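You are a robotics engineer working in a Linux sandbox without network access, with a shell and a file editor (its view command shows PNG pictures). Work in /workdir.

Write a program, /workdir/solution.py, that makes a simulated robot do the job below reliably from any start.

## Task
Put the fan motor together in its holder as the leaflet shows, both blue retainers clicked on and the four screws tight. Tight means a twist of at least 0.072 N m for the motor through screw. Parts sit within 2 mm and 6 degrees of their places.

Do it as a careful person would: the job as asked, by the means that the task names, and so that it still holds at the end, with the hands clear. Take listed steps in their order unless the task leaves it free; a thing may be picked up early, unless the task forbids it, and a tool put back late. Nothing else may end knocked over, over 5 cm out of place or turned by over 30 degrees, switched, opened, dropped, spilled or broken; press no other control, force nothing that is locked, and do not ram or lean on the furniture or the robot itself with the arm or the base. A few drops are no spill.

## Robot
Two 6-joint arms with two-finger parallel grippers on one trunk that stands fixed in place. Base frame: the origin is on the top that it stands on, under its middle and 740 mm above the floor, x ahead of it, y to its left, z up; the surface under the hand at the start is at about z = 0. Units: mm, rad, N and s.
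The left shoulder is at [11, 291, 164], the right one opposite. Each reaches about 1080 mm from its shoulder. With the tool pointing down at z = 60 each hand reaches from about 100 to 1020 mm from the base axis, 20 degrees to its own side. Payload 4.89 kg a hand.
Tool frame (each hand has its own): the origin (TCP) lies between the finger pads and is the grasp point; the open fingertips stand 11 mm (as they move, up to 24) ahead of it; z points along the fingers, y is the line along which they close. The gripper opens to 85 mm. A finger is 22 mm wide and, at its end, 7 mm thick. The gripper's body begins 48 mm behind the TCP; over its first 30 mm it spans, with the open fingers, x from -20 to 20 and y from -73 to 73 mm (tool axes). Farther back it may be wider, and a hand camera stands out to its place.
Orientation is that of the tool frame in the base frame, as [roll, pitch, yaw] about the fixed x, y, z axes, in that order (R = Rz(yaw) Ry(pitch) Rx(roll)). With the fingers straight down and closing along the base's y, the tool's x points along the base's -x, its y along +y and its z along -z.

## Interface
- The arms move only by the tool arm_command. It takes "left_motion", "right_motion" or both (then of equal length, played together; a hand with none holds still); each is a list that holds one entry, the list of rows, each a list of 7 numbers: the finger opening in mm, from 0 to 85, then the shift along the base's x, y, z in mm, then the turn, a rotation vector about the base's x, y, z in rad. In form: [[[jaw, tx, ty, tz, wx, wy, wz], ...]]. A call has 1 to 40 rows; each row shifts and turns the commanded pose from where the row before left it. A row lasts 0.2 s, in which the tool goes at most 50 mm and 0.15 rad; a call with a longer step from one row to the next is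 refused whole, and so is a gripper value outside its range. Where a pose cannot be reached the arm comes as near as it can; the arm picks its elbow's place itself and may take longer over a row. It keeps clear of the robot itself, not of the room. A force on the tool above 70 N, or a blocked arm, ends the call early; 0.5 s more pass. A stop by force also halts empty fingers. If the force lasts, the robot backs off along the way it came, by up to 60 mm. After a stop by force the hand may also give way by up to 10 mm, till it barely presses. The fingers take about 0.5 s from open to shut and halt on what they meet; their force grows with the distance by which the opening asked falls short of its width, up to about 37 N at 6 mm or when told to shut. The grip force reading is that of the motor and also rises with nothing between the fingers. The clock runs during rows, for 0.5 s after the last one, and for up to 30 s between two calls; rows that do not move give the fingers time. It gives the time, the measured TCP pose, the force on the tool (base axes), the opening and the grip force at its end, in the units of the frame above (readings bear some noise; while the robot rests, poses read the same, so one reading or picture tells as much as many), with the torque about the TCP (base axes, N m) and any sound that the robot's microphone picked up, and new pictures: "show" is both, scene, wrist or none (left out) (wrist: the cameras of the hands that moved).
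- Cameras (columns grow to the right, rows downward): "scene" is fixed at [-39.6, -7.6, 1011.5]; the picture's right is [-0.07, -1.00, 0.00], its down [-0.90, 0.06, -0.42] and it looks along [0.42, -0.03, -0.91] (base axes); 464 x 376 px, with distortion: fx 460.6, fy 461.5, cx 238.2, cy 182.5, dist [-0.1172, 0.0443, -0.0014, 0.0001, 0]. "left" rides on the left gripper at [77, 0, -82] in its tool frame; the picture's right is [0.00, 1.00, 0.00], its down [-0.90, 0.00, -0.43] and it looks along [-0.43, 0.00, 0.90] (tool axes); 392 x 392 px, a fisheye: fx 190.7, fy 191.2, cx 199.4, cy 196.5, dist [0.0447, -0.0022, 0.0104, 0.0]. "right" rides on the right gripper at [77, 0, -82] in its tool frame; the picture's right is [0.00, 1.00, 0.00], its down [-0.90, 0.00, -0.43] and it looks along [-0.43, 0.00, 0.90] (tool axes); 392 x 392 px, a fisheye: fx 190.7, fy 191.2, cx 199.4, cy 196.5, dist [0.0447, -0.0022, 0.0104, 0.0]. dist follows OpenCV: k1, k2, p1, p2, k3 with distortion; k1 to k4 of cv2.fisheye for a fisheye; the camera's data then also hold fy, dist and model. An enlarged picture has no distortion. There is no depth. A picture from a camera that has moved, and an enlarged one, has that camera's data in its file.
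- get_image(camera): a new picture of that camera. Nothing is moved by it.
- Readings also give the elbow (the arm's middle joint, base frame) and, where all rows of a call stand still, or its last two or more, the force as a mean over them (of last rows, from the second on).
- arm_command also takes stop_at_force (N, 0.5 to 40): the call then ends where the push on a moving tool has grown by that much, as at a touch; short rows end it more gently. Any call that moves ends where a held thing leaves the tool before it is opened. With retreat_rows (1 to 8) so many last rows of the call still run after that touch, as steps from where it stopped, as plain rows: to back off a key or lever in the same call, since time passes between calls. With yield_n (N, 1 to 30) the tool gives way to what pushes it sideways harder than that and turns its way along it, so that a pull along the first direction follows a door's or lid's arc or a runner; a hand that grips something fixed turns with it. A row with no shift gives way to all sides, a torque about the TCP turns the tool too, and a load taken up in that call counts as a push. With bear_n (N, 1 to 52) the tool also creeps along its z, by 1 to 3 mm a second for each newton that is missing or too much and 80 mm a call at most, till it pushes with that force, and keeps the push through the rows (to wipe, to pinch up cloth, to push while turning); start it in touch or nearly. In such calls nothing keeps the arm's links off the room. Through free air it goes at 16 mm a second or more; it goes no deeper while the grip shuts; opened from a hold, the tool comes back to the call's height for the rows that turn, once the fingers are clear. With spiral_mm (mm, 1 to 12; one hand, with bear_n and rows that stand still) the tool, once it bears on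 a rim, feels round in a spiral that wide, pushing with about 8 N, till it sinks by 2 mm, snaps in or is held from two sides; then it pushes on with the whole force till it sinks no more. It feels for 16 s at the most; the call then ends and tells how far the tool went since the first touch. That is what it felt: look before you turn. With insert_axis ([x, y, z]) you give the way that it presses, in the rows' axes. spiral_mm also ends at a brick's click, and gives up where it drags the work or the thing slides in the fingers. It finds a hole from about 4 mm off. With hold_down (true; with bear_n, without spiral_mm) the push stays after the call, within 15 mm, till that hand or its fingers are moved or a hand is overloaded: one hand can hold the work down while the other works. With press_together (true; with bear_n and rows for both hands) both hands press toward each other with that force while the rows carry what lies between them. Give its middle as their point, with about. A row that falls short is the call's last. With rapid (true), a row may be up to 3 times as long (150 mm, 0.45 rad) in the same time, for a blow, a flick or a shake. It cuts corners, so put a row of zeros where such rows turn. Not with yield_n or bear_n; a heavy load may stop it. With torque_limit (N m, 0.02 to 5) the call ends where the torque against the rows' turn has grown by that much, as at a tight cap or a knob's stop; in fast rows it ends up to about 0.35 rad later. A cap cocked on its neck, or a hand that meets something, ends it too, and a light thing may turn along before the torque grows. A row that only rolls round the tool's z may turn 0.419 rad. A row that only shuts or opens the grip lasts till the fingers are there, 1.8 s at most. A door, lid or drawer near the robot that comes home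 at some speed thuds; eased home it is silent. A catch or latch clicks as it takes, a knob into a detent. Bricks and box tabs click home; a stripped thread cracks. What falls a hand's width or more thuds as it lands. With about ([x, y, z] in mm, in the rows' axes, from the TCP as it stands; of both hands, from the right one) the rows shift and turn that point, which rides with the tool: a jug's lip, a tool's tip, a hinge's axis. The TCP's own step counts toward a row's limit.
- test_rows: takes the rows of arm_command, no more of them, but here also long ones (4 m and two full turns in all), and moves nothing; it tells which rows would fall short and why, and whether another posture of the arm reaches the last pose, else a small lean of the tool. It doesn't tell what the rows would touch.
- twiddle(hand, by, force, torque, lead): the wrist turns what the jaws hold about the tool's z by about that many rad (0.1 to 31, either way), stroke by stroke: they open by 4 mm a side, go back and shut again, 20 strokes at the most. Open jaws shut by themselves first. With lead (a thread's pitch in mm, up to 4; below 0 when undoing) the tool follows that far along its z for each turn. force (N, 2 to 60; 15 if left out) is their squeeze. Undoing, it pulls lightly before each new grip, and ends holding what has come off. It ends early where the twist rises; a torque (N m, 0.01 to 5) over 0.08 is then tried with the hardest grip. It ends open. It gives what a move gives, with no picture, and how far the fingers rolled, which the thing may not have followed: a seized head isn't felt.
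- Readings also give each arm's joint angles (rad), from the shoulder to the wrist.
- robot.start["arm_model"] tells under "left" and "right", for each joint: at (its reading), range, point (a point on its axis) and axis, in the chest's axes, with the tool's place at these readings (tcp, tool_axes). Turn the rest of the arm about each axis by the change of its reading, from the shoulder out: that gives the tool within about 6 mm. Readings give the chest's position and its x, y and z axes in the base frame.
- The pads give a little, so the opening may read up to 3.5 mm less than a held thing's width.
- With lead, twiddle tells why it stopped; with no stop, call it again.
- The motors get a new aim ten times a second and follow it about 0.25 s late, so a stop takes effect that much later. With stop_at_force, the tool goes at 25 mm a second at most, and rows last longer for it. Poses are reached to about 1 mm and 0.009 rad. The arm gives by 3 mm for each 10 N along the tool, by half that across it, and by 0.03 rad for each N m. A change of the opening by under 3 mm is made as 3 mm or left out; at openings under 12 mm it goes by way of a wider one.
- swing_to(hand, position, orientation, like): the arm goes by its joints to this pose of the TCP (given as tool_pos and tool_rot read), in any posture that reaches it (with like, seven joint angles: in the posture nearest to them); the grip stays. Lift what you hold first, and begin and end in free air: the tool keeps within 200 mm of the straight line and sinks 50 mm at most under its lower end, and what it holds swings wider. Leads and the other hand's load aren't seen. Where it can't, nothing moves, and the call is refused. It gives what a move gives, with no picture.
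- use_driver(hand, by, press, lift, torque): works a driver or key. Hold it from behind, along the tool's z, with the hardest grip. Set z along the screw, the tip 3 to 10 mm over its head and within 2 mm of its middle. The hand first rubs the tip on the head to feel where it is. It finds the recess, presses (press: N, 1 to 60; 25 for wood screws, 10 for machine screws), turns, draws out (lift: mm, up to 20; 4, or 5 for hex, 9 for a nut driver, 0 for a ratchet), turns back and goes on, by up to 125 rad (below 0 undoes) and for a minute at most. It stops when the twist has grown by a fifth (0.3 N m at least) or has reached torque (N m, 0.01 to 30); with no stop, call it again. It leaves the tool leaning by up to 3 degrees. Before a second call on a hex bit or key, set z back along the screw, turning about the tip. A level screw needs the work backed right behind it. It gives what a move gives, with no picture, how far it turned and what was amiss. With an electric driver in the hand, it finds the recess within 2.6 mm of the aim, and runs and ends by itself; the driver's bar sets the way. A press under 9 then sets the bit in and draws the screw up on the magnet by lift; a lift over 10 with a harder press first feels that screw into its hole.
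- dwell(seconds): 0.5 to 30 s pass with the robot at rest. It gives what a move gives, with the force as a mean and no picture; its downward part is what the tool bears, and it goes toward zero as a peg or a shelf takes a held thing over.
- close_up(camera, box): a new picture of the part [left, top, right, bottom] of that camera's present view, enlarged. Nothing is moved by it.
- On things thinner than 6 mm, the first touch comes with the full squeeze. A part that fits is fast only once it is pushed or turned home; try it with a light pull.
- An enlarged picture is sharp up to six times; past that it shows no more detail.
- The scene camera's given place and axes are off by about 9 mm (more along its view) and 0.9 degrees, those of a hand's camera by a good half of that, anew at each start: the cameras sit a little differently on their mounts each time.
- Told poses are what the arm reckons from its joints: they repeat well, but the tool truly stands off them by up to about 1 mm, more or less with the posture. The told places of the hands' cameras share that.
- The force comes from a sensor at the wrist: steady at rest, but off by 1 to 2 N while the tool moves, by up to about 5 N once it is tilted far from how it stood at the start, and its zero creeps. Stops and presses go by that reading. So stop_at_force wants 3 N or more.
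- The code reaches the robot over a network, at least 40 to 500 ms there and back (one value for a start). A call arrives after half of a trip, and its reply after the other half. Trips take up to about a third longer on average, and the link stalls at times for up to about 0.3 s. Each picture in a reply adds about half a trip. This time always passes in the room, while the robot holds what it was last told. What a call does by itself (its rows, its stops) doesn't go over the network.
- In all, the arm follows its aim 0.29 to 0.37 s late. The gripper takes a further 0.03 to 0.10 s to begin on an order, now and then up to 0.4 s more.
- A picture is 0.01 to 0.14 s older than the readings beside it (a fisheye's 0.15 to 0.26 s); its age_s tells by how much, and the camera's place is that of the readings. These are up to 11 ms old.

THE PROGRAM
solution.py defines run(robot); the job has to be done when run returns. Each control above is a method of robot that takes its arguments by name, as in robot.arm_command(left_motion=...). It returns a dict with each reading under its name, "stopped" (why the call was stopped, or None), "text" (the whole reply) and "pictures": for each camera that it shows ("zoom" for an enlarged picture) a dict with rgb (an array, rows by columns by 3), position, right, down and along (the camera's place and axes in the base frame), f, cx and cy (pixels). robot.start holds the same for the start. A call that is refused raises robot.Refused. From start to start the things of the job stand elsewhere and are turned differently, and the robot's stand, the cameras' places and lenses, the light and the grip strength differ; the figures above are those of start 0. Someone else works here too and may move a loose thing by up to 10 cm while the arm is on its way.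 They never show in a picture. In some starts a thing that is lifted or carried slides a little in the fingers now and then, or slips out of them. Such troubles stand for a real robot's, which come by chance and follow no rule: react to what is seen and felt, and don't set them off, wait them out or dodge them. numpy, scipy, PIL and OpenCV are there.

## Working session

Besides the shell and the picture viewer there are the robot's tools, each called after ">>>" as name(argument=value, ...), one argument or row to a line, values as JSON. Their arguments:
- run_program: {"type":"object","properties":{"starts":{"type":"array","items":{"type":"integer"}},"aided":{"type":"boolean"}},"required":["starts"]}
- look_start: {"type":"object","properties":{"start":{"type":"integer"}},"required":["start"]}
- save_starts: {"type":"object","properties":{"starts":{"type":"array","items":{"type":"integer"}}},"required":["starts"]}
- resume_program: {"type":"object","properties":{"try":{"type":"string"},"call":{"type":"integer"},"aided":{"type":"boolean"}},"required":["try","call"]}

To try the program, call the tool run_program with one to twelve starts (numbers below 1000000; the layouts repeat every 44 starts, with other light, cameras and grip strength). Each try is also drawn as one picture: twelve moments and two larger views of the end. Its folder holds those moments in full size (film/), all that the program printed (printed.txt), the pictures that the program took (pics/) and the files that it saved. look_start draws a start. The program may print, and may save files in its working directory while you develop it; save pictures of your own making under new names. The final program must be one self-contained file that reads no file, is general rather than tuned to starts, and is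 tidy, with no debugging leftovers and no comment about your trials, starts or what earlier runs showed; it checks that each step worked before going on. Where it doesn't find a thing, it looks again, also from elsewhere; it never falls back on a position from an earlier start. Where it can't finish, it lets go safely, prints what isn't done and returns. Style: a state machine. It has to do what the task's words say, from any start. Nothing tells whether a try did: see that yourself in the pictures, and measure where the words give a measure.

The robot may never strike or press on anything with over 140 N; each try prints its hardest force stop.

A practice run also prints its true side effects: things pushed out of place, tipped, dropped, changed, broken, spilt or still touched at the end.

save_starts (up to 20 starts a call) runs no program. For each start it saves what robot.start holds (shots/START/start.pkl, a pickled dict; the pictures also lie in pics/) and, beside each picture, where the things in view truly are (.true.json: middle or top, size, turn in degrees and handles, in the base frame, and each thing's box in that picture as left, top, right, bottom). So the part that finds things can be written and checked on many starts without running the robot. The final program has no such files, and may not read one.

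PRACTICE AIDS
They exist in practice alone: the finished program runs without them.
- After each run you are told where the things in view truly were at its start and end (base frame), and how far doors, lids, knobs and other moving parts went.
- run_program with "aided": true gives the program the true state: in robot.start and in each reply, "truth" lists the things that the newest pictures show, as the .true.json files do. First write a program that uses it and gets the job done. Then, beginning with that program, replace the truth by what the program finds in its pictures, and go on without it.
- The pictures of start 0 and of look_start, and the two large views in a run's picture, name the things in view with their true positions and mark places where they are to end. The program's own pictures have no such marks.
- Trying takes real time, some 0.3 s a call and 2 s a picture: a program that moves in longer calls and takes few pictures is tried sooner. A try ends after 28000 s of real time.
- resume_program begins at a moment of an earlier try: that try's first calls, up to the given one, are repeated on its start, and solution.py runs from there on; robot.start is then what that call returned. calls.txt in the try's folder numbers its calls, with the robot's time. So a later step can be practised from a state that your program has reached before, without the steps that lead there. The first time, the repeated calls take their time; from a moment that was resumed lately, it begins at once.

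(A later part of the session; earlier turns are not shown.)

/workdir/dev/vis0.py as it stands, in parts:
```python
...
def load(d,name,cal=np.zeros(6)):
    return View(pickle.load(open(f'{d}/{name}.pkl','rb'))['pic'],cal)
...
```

View /workdir/t.png

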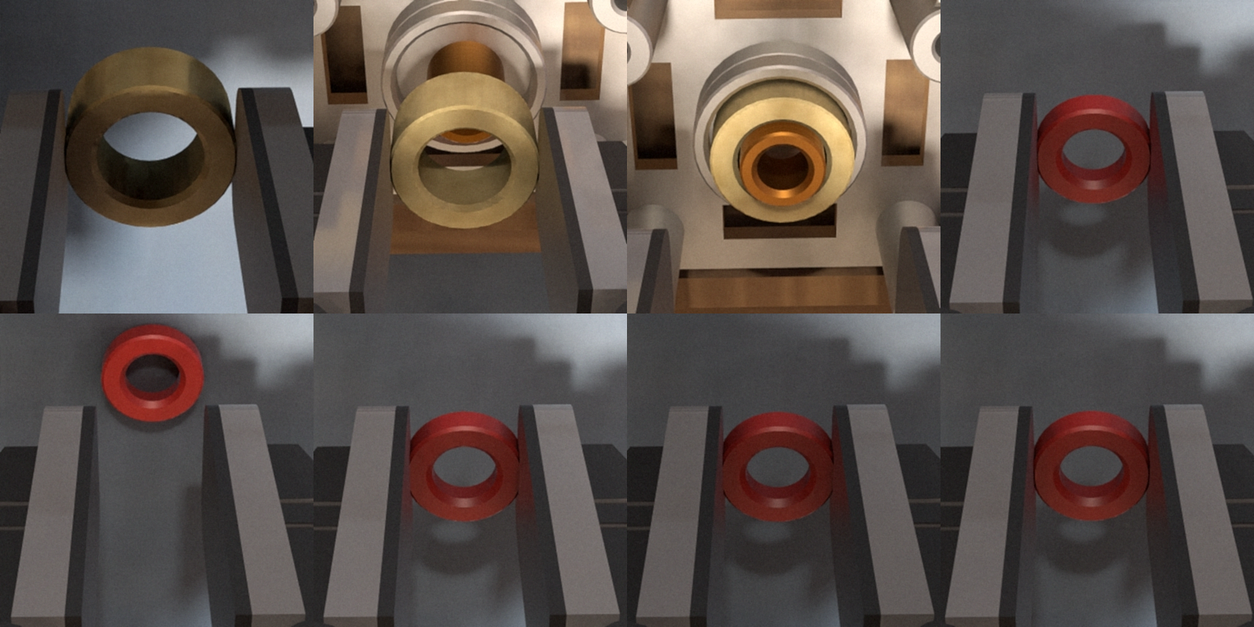

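```bash
cd /workdir; cat dev/core.py; echo ------; cat dev/devtools.py; echo ------; cat dev/e4lib.py; echo -----; cat dev/e5.py
```

```text
import numpy as np
import cv2
from scipy.optimize import least_squares
from scipy.spatial.transform import Rotation

PI = np.pi
UP = np.array([0.0, 0.0, 1.0])


class Trouble(Exception):
    """A step did not go as planned; the state machine decides what follows."""


# ---------------------------------------------------------------- geometry

def turn(vector):
    return Rotation.from_rotvec(vector).as_matrix()


def about_z(angle):
    return turn([0.0, 0.0, angle])


def tool_axes(yaw, lean=0.0):
    """Fingers down, turned by yaw, then leant about their closing line (> 0: camera low)."""
    return about_z(yaw) @ turn([0.0, -lean, 0.0]) @ np.diag([-1.0, 1.0, -1.0])


def wrap(angle, period=2 * PI):
    return (angle + period / 2) % period - period / 2


def at(xy, z):
    return np.array([xy[0], xy[1], z], float)


def norm(v):
    return float(np.linalg.norm(v))


# An outline is an array of edge points, one row each: x, y, z and the edge's direction.

def circle(radius, z, n=48, centre=(0.0, 0.0)):
    a = 2 * PI * (np.arange(n) + 0.5) / n
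    return np.stack([centre[0] + radius * np.cos(a), centre[1] + radius * np.sin(a),
                     np.full(n, z), -np.sin(a), np.cos(a), np.zeros(n)], 1)


def line(a, b, n=20):
    a, b = np.array(a, float), np.array(b, float)
    t = (np.arange(n)[:, None] + 0.5) / n
    return np.hstack([a + (b - a) * t, np.tile((b - a) / norm(b - a), (n, 1))])


def placed(outline, position, axes):
    return np.hstack([outline[:, :3] @ axes.T + position, outline[:, 3:] @ axes.T])


def fourfold(*pieces):
    one = np.vstack(pieces)
    return np.vstack([placed(one, 0.0, about_z(k * PI / 2)) for k in range(4)])


# ---------------------------------------------------------------- pictures

class Picture:
    """An enlarged (pinhole) picture with its camera's pose, corrected for the mount's error."""

    def __init__(self, data, mount):
        self.rgb = np.asarray(data["rgb"])
        self.smooth = cv2.GaussianBlur(self.rgb.astype(np.float32), (0, 0), 0.7)
        self.f, self.centre = data["f"], np.array([data["cx"], data["cy"]])
        u, _, vt = np.linalg.svd(np.array([data["right"], data["down"], data["along"]], float))
        self.told_axes, self.told_eye = u @ vt, np.array(data["position"], float)
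        self.correct(mount)

    def correct(self, mount):
        """mount: shift (mm) and turn (mrad) of the true camera in the told camera's axes."""
        self.axes = turn(np.asarray(mount[3:6]) / 1000) @ self.told_axes
        self.eye = self.told_eye + self.told_axes.T @ mount[:3]

    def project(self, points):
        v = (np.asarray(points, float) - self.eye) @ self.axes.T
        return self.centre + self.f * v[..., :2] / np.maximum(v[..., 2:], 1.0)

    def ray(self, pixels):
        flat = (np.asarray(pixels, float) - self.centre) / self.f
        return np.concatenate([flat, np.ones_like(flat[..., :1])], -1) @ self.axes

    def on_level(self, pixels, z):
        ray = self.ray(pixels)
        return self.eye + ray * (z - self.eye[2]) / ray[..., 2:]

    def inside(self, pixels, margin=2):
        height, width = self.rgb.shape[:2]
        u, v = pixels[..., 0], pixels[..., 1]
        return (u > margin) & (u < width - 1 - margin) & (v > margin) & (v < height - 1 - margin)

    def sample(self, pixels):
        q = np.asarray(pixels, np.float32)
        return cv2.remap(self.smooth, q[..., 0], q[..., 1], cv2.INTER_LINEAR,
                         borderMode=cv2.BORDER_REPLICATE)

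    def edges(self, outline, reach):
        """For each outline point the edge found across it: its pixel, normal and weight."""
        uv = self.project(outline[:, :3])
        along = self.project(outline[:, :3] + 0.1 * outline[:, 3:]) - uv
        along /= np.linalg.norm(along, axis=1, keepdims=True) + 1e-9
        normal = np.stack([-along[:, 1], along[:, 0]], 1)
        steps = np.arange(-reach - 1, reach + 1.01, 0.5)
        across = uv[:, None] + normal[:, None] * steps[None, :, None]
        profile = sum(self.sample(across + along[:, None] * side) for side in (-1.5, 0, 1.5)) / 3
        slope = np.linalg.norm(profile[:, 2:] - profile[:, :-2], axis=2)
        peak = (slope[:, 1:-1] >= slope[:, 2:]) & (slope[:, 1:-1] > slope[:, :-2])
        score = slope[:, 1:-1] * peak * np.exp(-0.5 * (steps[2:-2] / (0.7 * reach)) ** 2)
        i, k = np.arange(len(uv)), score.argmax(1) + 1
        a, b, c = slope[i, k - 1], slope[i, k], slope[i, k + 1]
        shift = steps[k + 1] + 0.5 * np.clip(0.5 * (a - c) / np.minimum(a - 2 * b + c, -1e-6), -1, 1)
        contrast = b / (profile[i, k + 1].mean(1) + 20)
        found = (score.max(1) > 0) & (contrast > 0.04) & self.inside(uv)
        return uv + normal * shift[:, None], normal, found * np.minimum(contrast / 0.15, 1)


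def fit(pictures, outlines_of, guess, reaches, prior=None):
    """Moves the parameters till the outlines lie on the pictures' edges.

    Returns the parameters and the share of outline points that then lie on an edge."""
    x = np.array(guess, float)

    def misses(x, seen):
        return [((pic.project(outline[:, :3]) - pixel) * normal).sum(1)
                for pic, outline, (pixel, normal, _) in zip(pictures, outlines_of(x), seen)]

    for reach in reaches:
        seen = [pic.edges(outline, reach) for pic, outline in zip(pictures, outlines_of(x))]
        weight = np.concatenate([s[2] for s in seen])

        def residuals(x):
            r = np.concatenate(misses(x, seen)) * weight
            soft = max(0.4, reach / 6)
            r = soft * np.sign(r) * np.sqrt(np.log1p((r / soft) ** 2))
            return np.concatenate([r, prior(x)]) if prior else r

        x = least_squares(residuals, x, x_scale="jac", max_nfev=12).x
    return x, float(np.mean((np.abs(np.concatenate(misses(x, seen))) < 0.8) & (weight > 0)))


# ---------------------------------------------------------------- hands

def fingertip(opening):
    """How far the fingertips stand ahead of the TCP."""
    return np.sqrt(57.5 ** 2 - (opening / 2 - 5.5) ** 2) - 33.0


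class Hand:
    def __init__(self, robot, side):
        self.robot, self.side, self.reply = robot, side, robot.start
        self.lens = robot.start["pictures"][side]
        self.mount = np.zeros(6)
        told = np.array([self.lens["right"], self.lens["down"], self.lens["along"]], float)
        self.camera_axes = told @ self.axes
        self.camera_place = self.axes.T @ (np.array(self.lens["position"]) - self.position)
        self.jaw = 85.0
        self.yaw = self.lean = 0.0
        self.aim, self.aim_axes = self.position, self.axes

    def reading(self, name):
        return np.array(self.reply[f"{self.side}_{name}"], float)

    position = property(lambda self: self.reading("tool_pos"))
    axes = property(lambda self: Rotation.from_euler("xyz", self.reading("tool_rot")).as_matrix())
    force = property(lambda self: self.reading("ft_force"))
    opening = property(lambda self: float(self.reading("gripper_width")))

    def rows_to(self, position, yaw, lean, step):
        shift = np.asarray(position, float) - self.aim
        swing = abs(yaw - self.yaw) + abs(lean - self.lean)
        n = int(max(1, np.ceil(norm(shift) / step), np.ceil(swing / 0.13)))
        rows, before = [], self.aim_axes
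        for t in np.arange(1, n + 1) / n:
            axes = tool_axes(self.yaw + t * (yaw - self.yaw), self.lean + t * (lean - self.lean))
            spin = Rotation.from_matrix(axes @ before.T).as_rotvec()
            rows.append([float(v) for v in (self.jaw, *(shift / n), *spin)])
            before = axes
        return rows

    def still(self, n):
        return [[float(self.jaw)] + [0.0] * 6] * n

    def play(self, rows, **options):
        for first in range(0, len(rows), 40):
            motion = {f"{self.side}_motion": [rows[first:first + 40]]}
            self.reply = self.robot.arm_command(**motion, **options)
            if self.reply["stopped"]:
                break
        return self.reply["stopped"]

    def resync(self):
        """After a stop the aim is where the tool stands."""
        self.aim, self.aim_axes = self.position, self.axes
        self.yaw += wrap(np.arctan2(-self.aim_axes[0, 1], self.aim_axes[1, 1]) - self.yaw)
        ahead = about_z(self.yaw).T @ self.aim_axes[:, 2]
        self.lean = np.arctan2(ahead[0], -ahead[2])

    def move(self, position, yaw=None, lean=None, step=40.0, rest=0, **options):
        """A straight move. Returns why it was stopped, or None."""
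        yaw = self.yaw if yaw is None else yaw
        lean = self.lean if lean is None else lean
        stopped = self.play(self.rows_to(position, yaw, lean, step) + self.still(rest), **options)
        self.aim, self.aim_axes = np.array(position, float), tool_axes(yaw, lean)
        self.yaw, self.lean = yaw, lean
        if stopped or norm(self.position - self.aim) > 6:
            self.resync()
        return stopped

    def grip(self, opening):
        self.jaw = float(opening)
        self.play(self.still(2))

    def look(self, point, radius):
        """An enlarged picture of what lies within radius of point."""
        lens, axes = self.lens, self.axes
        v = self.camera_axes @ (axes.T @ (np.asarray(point) - self.position) - self.camera_place)
        v = v - self.mount[:3]
        off_axis = max(np.hypot(v[0], v[1]), 1e-6)
        angle = np.arctan2(off_axis, v[2])
        angle *= 1 + sum(k * angle ** (2 * i + 2) for i, k in enumerate(lens["dist"]))
        middle = np.array([lens["cx"], lens["cy"]]) + lens["f"] * angle * v[:2] / off_axis
        size = lens["rgb"].shape[1::-1]
        half = np.clip(lens["f"] * np.arctan(radius / norm(v)), size[0] / 12, size[0] / 2.6)
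        middle = np.clip(middle, half, np.array(size) - half)
        box = [int(round(k)) for k in (*(middle - half), *(middle + half))]
        reply = self.robot.close_up(camera=self.side, box=box)
        return Picture(reply["pictures"]["zoom"], self.mount)
------

import pickle, sys, time
from PIL import Image
np.set_printoptions(precision=2,suppress=True,linewidth=200)
_LOG=open('log.txt','w')
def log(*a): print(*a,file=_LOG,flush=True)
def keep(pic,name,hand=None):
    d=dict(rgb=pic.rgb,f=pic.f,cx=pic.centre[0],cy=pic.centre[1],right=pic.told_axes[0],down=pic.told_axes[1],along=pic.told_axes[2],position=pic.told_eye)
    pickle.dump(dict(pic=d,p=hand and hand.position,R=None if hand is None else hand.axes,w=hand and hand.opening,mount=None if hand is None else hand.mount),open(name+'.pkl','wb'))
    Image.fromarray(pic.rgb).save(name+'.png')
def st(h,t=''):
    r=h.reply
    extra=[l for l in r['text'].split('\n') if not any(k in l for k in ('tool_','_force','torque:','gripper_w','joint','elbow','chest','clock','mean force'))]
    extra=[e for e in extra if not e.startswith(('stop','hardest'))]
    why=(r['stopped'] or '').replace('the force on the tool changed by as much as was asked','TOUCH').split('; the commanded')[0].split('): ',1)[-1]
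    log(t,h.side[0],'t',r['clock'],'p',h.position,'aim',h.aim,'F',h.force,'w',h.opening,'gf',r[h.side+'_grip_force'],why,*extra)
def hands0(robot):
    S=dict(robot.start)
    if 'left' not in S.get('pictures',{}) or 'right' not in S['pictures']:
        S['pictures']={c:robot.get_image(camera=c)['pictures'][c] for c in ('left','right','scene')}
        robot.start=S
    L,R=Hand(robot,'left'),Hand(robot,'right')
    L.mount=np.array([-3.67,1.84,-3.73,-2.94,-5.32,-3.99]);R.mount=np.array([-1.81,-3.05,9.96,-3.1,-7.51,-7.4])
    L.H=np.array([320.38,-26.34]);R.H=np.array([320.26,-25.18])
    for h in (L,R):
        h.resync();h.jaw=min(85,h.opening) if S[h.side+'_grip_force']<5 else 0
    return L,R
def truth(h,name):
    return [(t['centre'],t['yaw'],t['tilt'],t['foot_top_z']) for t in h.reply.get('truth',[]) if name in t['name']]
------
def pick(h,xy,yaw,width,tip,name,open_=10,shut=0):
    h.jaw=min(85,width+open_)
    z=tip+fingertip(width)
    h.move(at(h.aim,max(h.aim[2],170)));h.move(at(xy,170),yaw=yaw);h.move(at(xy,z+15));h.move(at(xy,z),step=5,stop_at_force=8);st(h,name+' down')
    h.grip(shut);st(h,name+' shut')
    h.move(at(xy,z+30),step=15,rest=1);st(h,name+' up');keep(h.look(h.position-[0,0,fingertip(width)-3],width*0.6+(25 if 'shield' in name else 5)),name+'_held',h)
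    h.move(at(xy,170))
    return z
def put(h,xy,yaw,z,name,width,lead=12,force=8):
    h.move(at(xy,max(170,z+lead)),yaw=yaw);h.move(at(xy,z+lead),rest=1);st(h,name+' over');keep(h.look(h.position-[0,0,fingertip(width)],width*0.6+(25 if 'shield' in name else 10)),name+'_over',h)
    h.move(at(xy,z-4),step=1.5,stop_at_force=force);st(h,name+' in %.1f'%z)
def letgo(h,width,name,top,r):
    h.grip(min(85,width+6));h.move(h.aim+[0,0,35],step=15,rest=1);keep(h.look(at(h.H,top),r),name+'_set',h);log(truth(h,name.split('_')[0]))
-----
def find(h,xy,z,E,name):
    pic=h.look(at(xy,z),22)
    x,q=fit([pic],lambda x:[placed(E,at(x,0),np.eye(3))],xy,[20,12,8,5,3,2]);log(name,'found',x,q);return x
WASH=np.vstack([circle(8,3.5),circle(4.25,3.2)])
def run(robot):
    L,R=hands0(robot)
    z=pick(R,[229.85,-63.65],1.57,24,6,'felt',shut=23);put(R,R.H,0,z+40,'felt',24,lead=16);letgo(R,24,'felt',50,20)
    R.move(at(R.aim,170))
    xy=np.array([183.35,-193.35]);R.move(at(xy,170))
    for tip,shut in ((0.3,14.8),(0.3,13),(1.0,14.8),(1.5,14.8),(0.3,10)):
        R.jaw=22;R.move(at(xy,50),rest=1);xy=find(R,xy,4,WASH,'w')
        R.move(at(xy,28));R.move(at(xy,21),step=0.7,stop_at_force=3);st(R,'touch')
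        R.move(at(xy,R.aim[2]+tip+0.2),rest=1);st(R,'raised')
        R.grip(shut);st(R,'shut %.1f %.1f'%(tip,shut));z=R.aim[2]
        R.move(R.aim+[0,0,20],rest=1);st(R,'up');keep(R.look(R.position-[0,0,22],15),'w%d_%d'%(tip*10,shut),R)
        R.move(at(xy,z+0.5),step=8);R.grip(22)
```

```bash
cd /workdir; ls dev runs; cat dev/off.py; cat dev/rawproj.py
```

```text
dev:
base0.py
cal0.pkl
core.py
devtools.py
e1.py
e2.py
e3.py
e4.py
e4lib.py
e5.py
m1.py
m2.py
off.py
rawproj.py
vis0.py

runs:
002_start0
004_start0
005_start0
006_start0
007_start0
008_start0
009_start0
from core import *
import pickle,glob
np.set_printoptions(precision=2,suppress=True,linewidth=200)
def load(d,name,mount=None):
    q=pickle.load(open(f'{d}/{name}.pkl','rb'));p=Picture(q['pic'],q['mount'] if mount is None else mount);p.q=q;return p
def draw(v,E=None,k=2):
    im=cv2.resize(v.rgb,None,fx=k,fy=k,interpolation=cv2.INTER_CUBIC)
    if E is not None:
        for u in v.project(E[:,:3]):
            cv2.circle(im,(int(round((u[0]+.5)*k-.5)),int(round((u[1]+.5)*k-.5))),1,(0,255,0),-1)
    return im
from vis0 import sheet
import pickle,numpy as np,cv2
def proj(p,P):
    v=(P-p['position'])@np.array([p['right'],p['down'],p['along']]).T
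    K=np.array([[p['f'],0,p['cx']],[0,p['fy'],p['cy']],[0,0,1]])
    if p['model']=='fisheye':
        r=np.hypot(v[...,0],v[...,1])+1e-9;a=np.arctan2(r,v[...,2]);a=a*(1+sum(k*a**(2*i+2) for i,k in enumerate(p['dist'])))
        return (np.array([p['cx'],p['cy']])+p['f']*v[...,:2]*(a/r)[...,None]).astype(np.float32)
    return cv2.projectPoints(v.reshape(-1,3),np.zeros(3),np.zeros(3),K,np.array(p['dist']))[0].reshape(*P.shape[:-1],2).astype(np.float32)
```

View /workdir/start0/pics/000_scene.png

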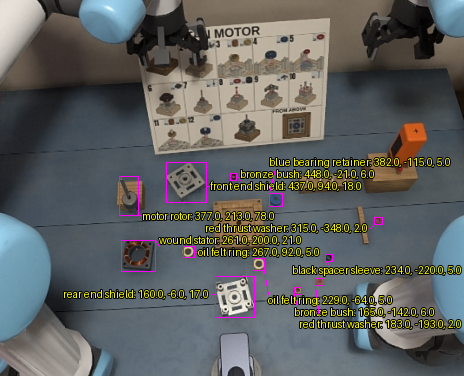

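```bash
cd /workdir; cat runs/009_start0/calls.txt | cut -c1-110 | head -70; cat runs/009_start0/log.txt | head -30; ls runs/009_start0; python3 -c "
import json
t=json.load(open('shots/0/pics/000_scene.true.json')) if False else None
"; ls shots/0 shots/0/pics; cat dev/vis0.py
```

```text
1 2.3 s arm_command
2 4.5 s arm_command
3 6.4 s arm_command
4 9.7 s arm_command
5 11.8 s arm_command
6 13.6 s arm_command
7 15.3 s arm_command
8 17.1 s arm_command
9 17.7 s close_up
10 19.9 s arm_command
11 22.1 s arm_command
12 24.1 s arm_command
13 24.6 s close_up
14 28.5 s arm_command
15 30.3 s arm_command
16 32.2 s arm_command
17 32.8 s close_up
18 34.6 s arm_command
19 36.9 s arm_command
20 38.9 s arm_command
21 40.7 s arm_command
22 42.5 s arm_command
23 44.3 s arm_command
24 44.9 s close_up
25 47.0 s arm_command
26 49.1 s arm_command
27 51.1 s arm_command
28 51.6 s close_up
29 55.3 s arm_command
30 57.0 s arm_command
31 59.0 s arm_command
32 59.5 s close_up
33 61.4 s arm_command
34 62.0 s get_image
35 62.8 s get_image
36 63.6 s get_image
37 65.3 s arm_command
38 69.1 s arm_command
39 71.1 s arm_command
40 72.9 s arm_command
41 74.7 s arm_command
42 76.4 s arm_command
43 77.0 s close_up
44 79.1 s arm_command
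45 82.9 s arm_command
46 84.8 s arm_command
47 85.3 s close_up
48 89.7 s arm_command
49 91.4 s arm_command
50 93.4 s arm_command
51 93.9 s close_up
52 95.8 s arm_command
53 98.4 s arm_command
54 100.3 s arm_command
55 100.9 s close_up
56 102.6 s arm_command
57 105.3 s arm_command
58 106.8 s arm_command
59 108.6 s arm_command
60 110.1 s arm_command
61 110.8 s close_up
62 112.9 s arm_command
63 114.7 s arm_command
64 116.4 s arm_command
65 116.9 s close_up
66 118.5 s arm_command
67 121.1 s arm_command
68 122.7 s arm_command
69 124.7 s arm_command
70 126.4 s arm_command
felt down r t 72.9 p [230.6 -63.9  30.2] aim [229.85 -63.65  30.13] F [ 0.  -0.2  0.2] w 34.0 gf 0.1 
felt shut r t 74.7 p [230.6 -63.9  30.4] aim [229.85 -63.65  30.13] F [ 0.  -0.2  0.6] w 23.2 gf 1.3 
felt up r t 76.4 p [230.7 -63.8  60.5] aim [229.85 -63.65  60.13] F [ 0.2  0.1 -0.2] w 23.2 gf 1.8 
felt over r t 84.8 p [321.8 -25.1  86. ] aim [320.26 -25.18  86.13] F [-0.1  0.1  0.4] w 23.2 gf 1.0 
felt in 70.1 r t 89.7 p [321.7 -24.1  69.1] aim [321.7 -24.1  69.1] F [0.  0.2 1. ] w 23.2 gf 1.6 TOUCH
[([321.0, -24.0, 45.0], 158.0, 0, [40.0, 50.0]), ([267.0, 92.0, 5.0], 158.0, 0, [0.0, 10.0])]
w found [ 183.74 -193.23] 0.84375
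touch r t 105.3 p [ 183.6 -194.    24.2] aim [ 183.6 -194.    24.2] F [0.2 0.3 0.7] w 22.3 gf 0.1 TOUCH
raised r t 106.8 p [ 183.5 -192.7   24.2] aim [ 183.74 -193.23   24.7 ] F [0.  0.  0.1] w 22.3 gf 0.0 
shut 0.3 14.8 r t 108.6 p [ 183.3 -192.7   24.8] aim [ 183.74 -193.23   24.7 ] F [0. 0. 0.] w 15.6 gf 1.5 
up r t 110.1 p [ 183.5 -193.8   44.8] aim [ 183.74 -193.23   44.7 ] F [ 0.3  0.  -0.1] w 15.6 gf 1.4 
w found [ 183.8  -192.94] 0.8333333333333334
touch r t 121.1 p [ 183.5 -192.9   24.2] aim [ 183.5 -192.9   24.2] F [0.5 0.  0.6] w 21.6 gf 0.0 TOUCH
raised r t 122.7 p [ 183.5 -192.9   24.2] aim [ 183.8  -192.94   24.7 ] F [ 0.3 -0.1  0.6] w 21.6 gf 0.0 
shut 0.3 13.0 r t 124.7 p [ 184.4 -193.1   24.4] aim [ 183.8  -192.94   24.7 ] F [0.3 0.3 0.3] w 15.6 gf 17.5 
up r t 126.4 p [ 183.7 -193.    44.8] aim [ 183.8  -192.94   44.7 ] F [0.2 0.3 0. ] w 15.6 gf 17.2 
w found [ 184.02 -192.89] 0.8541666666666666
touch r t 137.3 p [ 184.  -192.5   24.1] aim [ 184.  -192.5   24.1] F [-0.1  0.5  0.6] w 21.6 gf 0.0 TOUCH
raised r t 138.8 p [ 184.1 -192.7   25.3] aim [ 184.02 -192.89   25.3 ] F [0.  0.3 0.3] w 21.6 gf 0.1 
shut 1.0 14.8 r t 140.3 p [ 184.2 -192.7   25.4] aim [ 184.02 -192.89   25.3 ] F [0.2 0.2 0.5] w 15.6 gf 2.7 
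up r t 142.0 p [ 183.8 -193.    45.7] aim [ 184.02 -192.89   45.3 ] F [ 0.   0.1 -0.3] w 15.6 gf 2.2 
w found [ 183.93 -192.38] 0.8229166666666666
touch r t 152.7 p [ 184.3 -192.8   24.2] aim [ 184.3 -192.8   24.2] F [0.3 0.1 0.7] w 22.3 gf 0.1 TOUCH
raised r t 154.3 p [ 183.4 -191.9   25.8] aim [ 183.93 -192.38   25.9 ] F [0.1 0.2 0.3] w 22.3 gf 0.0 
shut 1.5 14.8 r t 156.0 p [ 183.5 -191.9   26. ] aim [ 183.93 -192.38   25.9 ] F [0.  0.4 0.8] w 15.6 gf 2.5 
up r t 157.6 p [ 183.6 -192.6   45.9] aim [ 183.93 -192.38   45.9 ] F [0.1 0.2 0. ] w 14.5 gf 0.0 
w found [ 182.57 -192.18] 0.8125
touch r t 168.7 p [ 182.4 -192.2   24.1] aim [ 182.4 -192.2   24.1] F [0.1 0.2 0.6] w 22.3 gf 0.1 TOUCH
raised r t 170.3 p [ 182.4 -192.2   24.1] aim [ 182.57 -192.18   24.6 ] F [0.1 0.5 0.3] w 22.3 gf 0.0 
shut 0.3 10.0 r t 172.1 p [ 182.3 -192.2   24.4] aim [ 182.57 -192.18   24.6 ] F [0.1 0.3 0. ] w 15.2 gf 27.1 
calls.txt
felt_held.pkl
felt_held.png
felt_over.pkl
felt_over.png
felt_set.pkl
felt_set.png
film
film.png
log.txt
pics
printed.txt
solution.py
w10_14.pkl
w10_14.png
w15_14.pkl
w15_14.png
w3_10.pkl
w3_10.png
w3_13.pkl
w3_13.png
w3_14.pkl
w3_14.png
shots/0:
pics
start.pkl

shots/0/pics:
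000_left.json
000_left.png
000_left.true.json
000_right.json
000_right.png
000_right.true.json
000_scene.json
000_scene.png
000_scene.true.json
import numpy as np, cv2, pickle
from scipy.spatial.transform import Rotation as Rot
from scipy.optimize import least_squares
np.set_printoptions(precision=2,suppress=True,linewidth=200)
class View:
    def __init__(s,pic,cal=np.zeros(6)):
        s.rgb=pic['rgb'];s.f=pic['f'];s.c=np.array([pic['cx'],pic['cy']])
        A=np.array([pic['right'],pic['down'],pic['along']],float)
        u,_,v=np.linalg.svd(A);s.A0=u@v;s.p0=np.array(pic['position'],float)
        s.img=cv2.GaussianBlur(np.log(s.rgb.astype(np.float32)+12),(0,0),0.8)
        s.set(cal)
    def set(s,cal):
        s.A=Rot.from_rotvec(cal[3:6]/1000).as_matrix()@s.A0;s.p=s.p0+s.A0.T@cal[:3]
    def proj(s,P):
        v=(np.asarray(P,float)-s.p)@s.A.T
        return s.c+s.f*v[...,:2]/v[...,2:]
    def ray(s,uv):
        uv=np.asarray(uv,float)
        return np.concatenate([(uv-s.c)/s.f,np.ones(uv.shape[:-1]+(1,))],-1)@s.A
    def hit(s,uv,z):
        r=s.ray(uv);return s.p+r*((z-s.p[2])/r[...,2:])
    def ortho(s,c,z,half,res,yaw=0):
        g=np.arange(-half,half,res);X,Y=np.meshgrid(g,g)
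        ca,sa=np.cos(yaw),np.sin(yaw)
        P=np.stack([c[0]+ca*X-sa*(-Y),c[1]+sa*X+ca*(-Y),np.full_like(X,z)],-1)
        uv=s.proj(P).astype(np.float32)
        return cv2.remap(s.rgb,uv[...,0],uv[...,1],cv2.INTER_CUBIC)
def load(d,name,cal=np.zeros(6)):
    return View(pickle.load(open(f'{d}/{name}.pkl','rb'))['pic'],cal)
def sheet(ims,cols,out='/workdir/t.png'):
    h=max(i.shape[0] for i in ims);w=max(i.shape[1] for i in ims);rows=(len(ims)+cols-1)//cols
    o=np.zeros((h*rows,w*cols,3),np.uint8)
    for k,i in enumerate(ims): o[k//cols*h:k//cols*h+i.shape[0],k%cols*w:k%cols*w+i.shape[1]]=i
    cv2.imwrite(out,o[...,::-1])
def grid(im,half,res,step=10):
    im=im.copy()
    for v in np.arange(-(half//step)*step,half,step):
        k=int(round((v+half)/res))
        im[k,::4]=(0,255,0) if v else (255,0,0);im[::4,k]=(0,255,0) if v else (255,0,0)
    return im
def circle(c,r,z,n=48,a0=0,a1=2*np.pi):
    a=a0+(a1-a0)*(np.arange(n)+.5)/n
    return np.stack([c[0]+r*np.cos(a),c[1]+r*np.sin(a),np.full(n,z),-np.sin(a),np.cos(a),np.zeros(n)],1)
def line(a,b,n=20):
    a=np.array(a,float);b=np.array(b,float);t=(np.arange(n)[:,None]+.5)/n
    return np.hstack([a+(b-a)*t,np.tile((b-a)/np.linalg.norm(b-a),(n,1))])
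def four(E):
    return np.vstack([place(E,[0,0,0],k*np.pi/2) for k in range(4)])
def place(E,p,yaw):
    R=Rot.from_euler('z',yaw).as_matrix()
    return np.hstack([E[:,:3]@R.T+p,E[:,3:]@R.T])
def edges(v,E,w):
    uv=v.proj(E[:,:3]);t=v.proj(E[:,:3]+0.1*E[:,3:])-uv
    t/=np.linalg.norm(t,axis=1,keepdims=True)+1e-9;n=np.stack([-t[:,1],t[:,0]],1)
    s=np.arange(-w-1,w+1.01,0.5)
    if not hasattr(v,'raw'): v.raw=cv2.GaussianBlur(v.rgb.astype(np.float32),(0,0),0.7)
    prof=0
    for o in (-1.5,0,1.5):
        q=(uv[:,None]+n[:,None]*s[None,:,None]+t[:,None]*o).astype(np.float32)
        prof=prof+cv2.remap(v.raw,q[...,0],q[...,1],cv2.INTER_LINEAR,borderMode=cv2.BORDER_REPLICATE)/3
    g=np.linalg.norm(prof[:,2:]-prof[:,:-2],axis=2);s=s[1:-1]
    pk=(g[:,1:-1]>=g[:,2:])&(g[:,1:-1]>g[:,:-2])
    sc=g[:,1:-1]*pk*np.exp(-0.5*(s[1:-1]/(0.7*w))**2)
    k=sc.argmax(1)+1;i=np.arange(len(E))
    a,b,c=g[i,k-1],g[i,k],g[i,k+1]
    off=s[k]+0.5*np.clip(0.5*(a-c)/np.minimum(a-2*b+c,-1e-6),-1,1)
    rel=b/(prof[i,k+1].mean(1)+20)
    H,W=v.rgb.shape[:2]
    ok=(sc.max(1)>0)&(rel>0.04)&(uv[:,0]>2)&(uv[:,0]<W-3)&(uv[:,1]>2)&(uv[:,1]<H-3)
    return uv+n*off[:,None],n,ok*np.minimum(rel/0.15,1)
def fit(views,model,x0,ws,prior=None):
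    x=np.array(x0,float)
    for w in ws:
        obs=[edges(v,E,w) for v,E in zip(views,model(x))]
        def res(x):
            r=[((v.proj(E[:,:3])-q)*n).sum(1)*k for v,E,(q,n,k) in zip(views,model(x),obs)]
            return np.concatenate(r+([prior(x)] if prior else []))
        x=least_squares(res,x,loss='cauchy',f_scale=max(0.4,w/6),x_scale='jac').x
    out=[]
    for v,E,(q,n,k) in zip(views,model(x),obs):
        r=((v.proj(E[:,:3])-q)*n).sum(1);out.append(((abs(r)<0.7)&(k>0)).mean())
    return x,np.array(out)
def draw(v,E,k=2):
    im=cv2.resize(v.rgb,None,fx=k,fy=k,interpolation=cv2.INTER_CUBIC)
    for u in v.proj(E[:,:3]):
        cv2.circle(im,(int(round((u[0]+.5)*k-.5)),int(round((u[1]+.5)*k-.5))),1,(0,255,0),-1)
    return im
```

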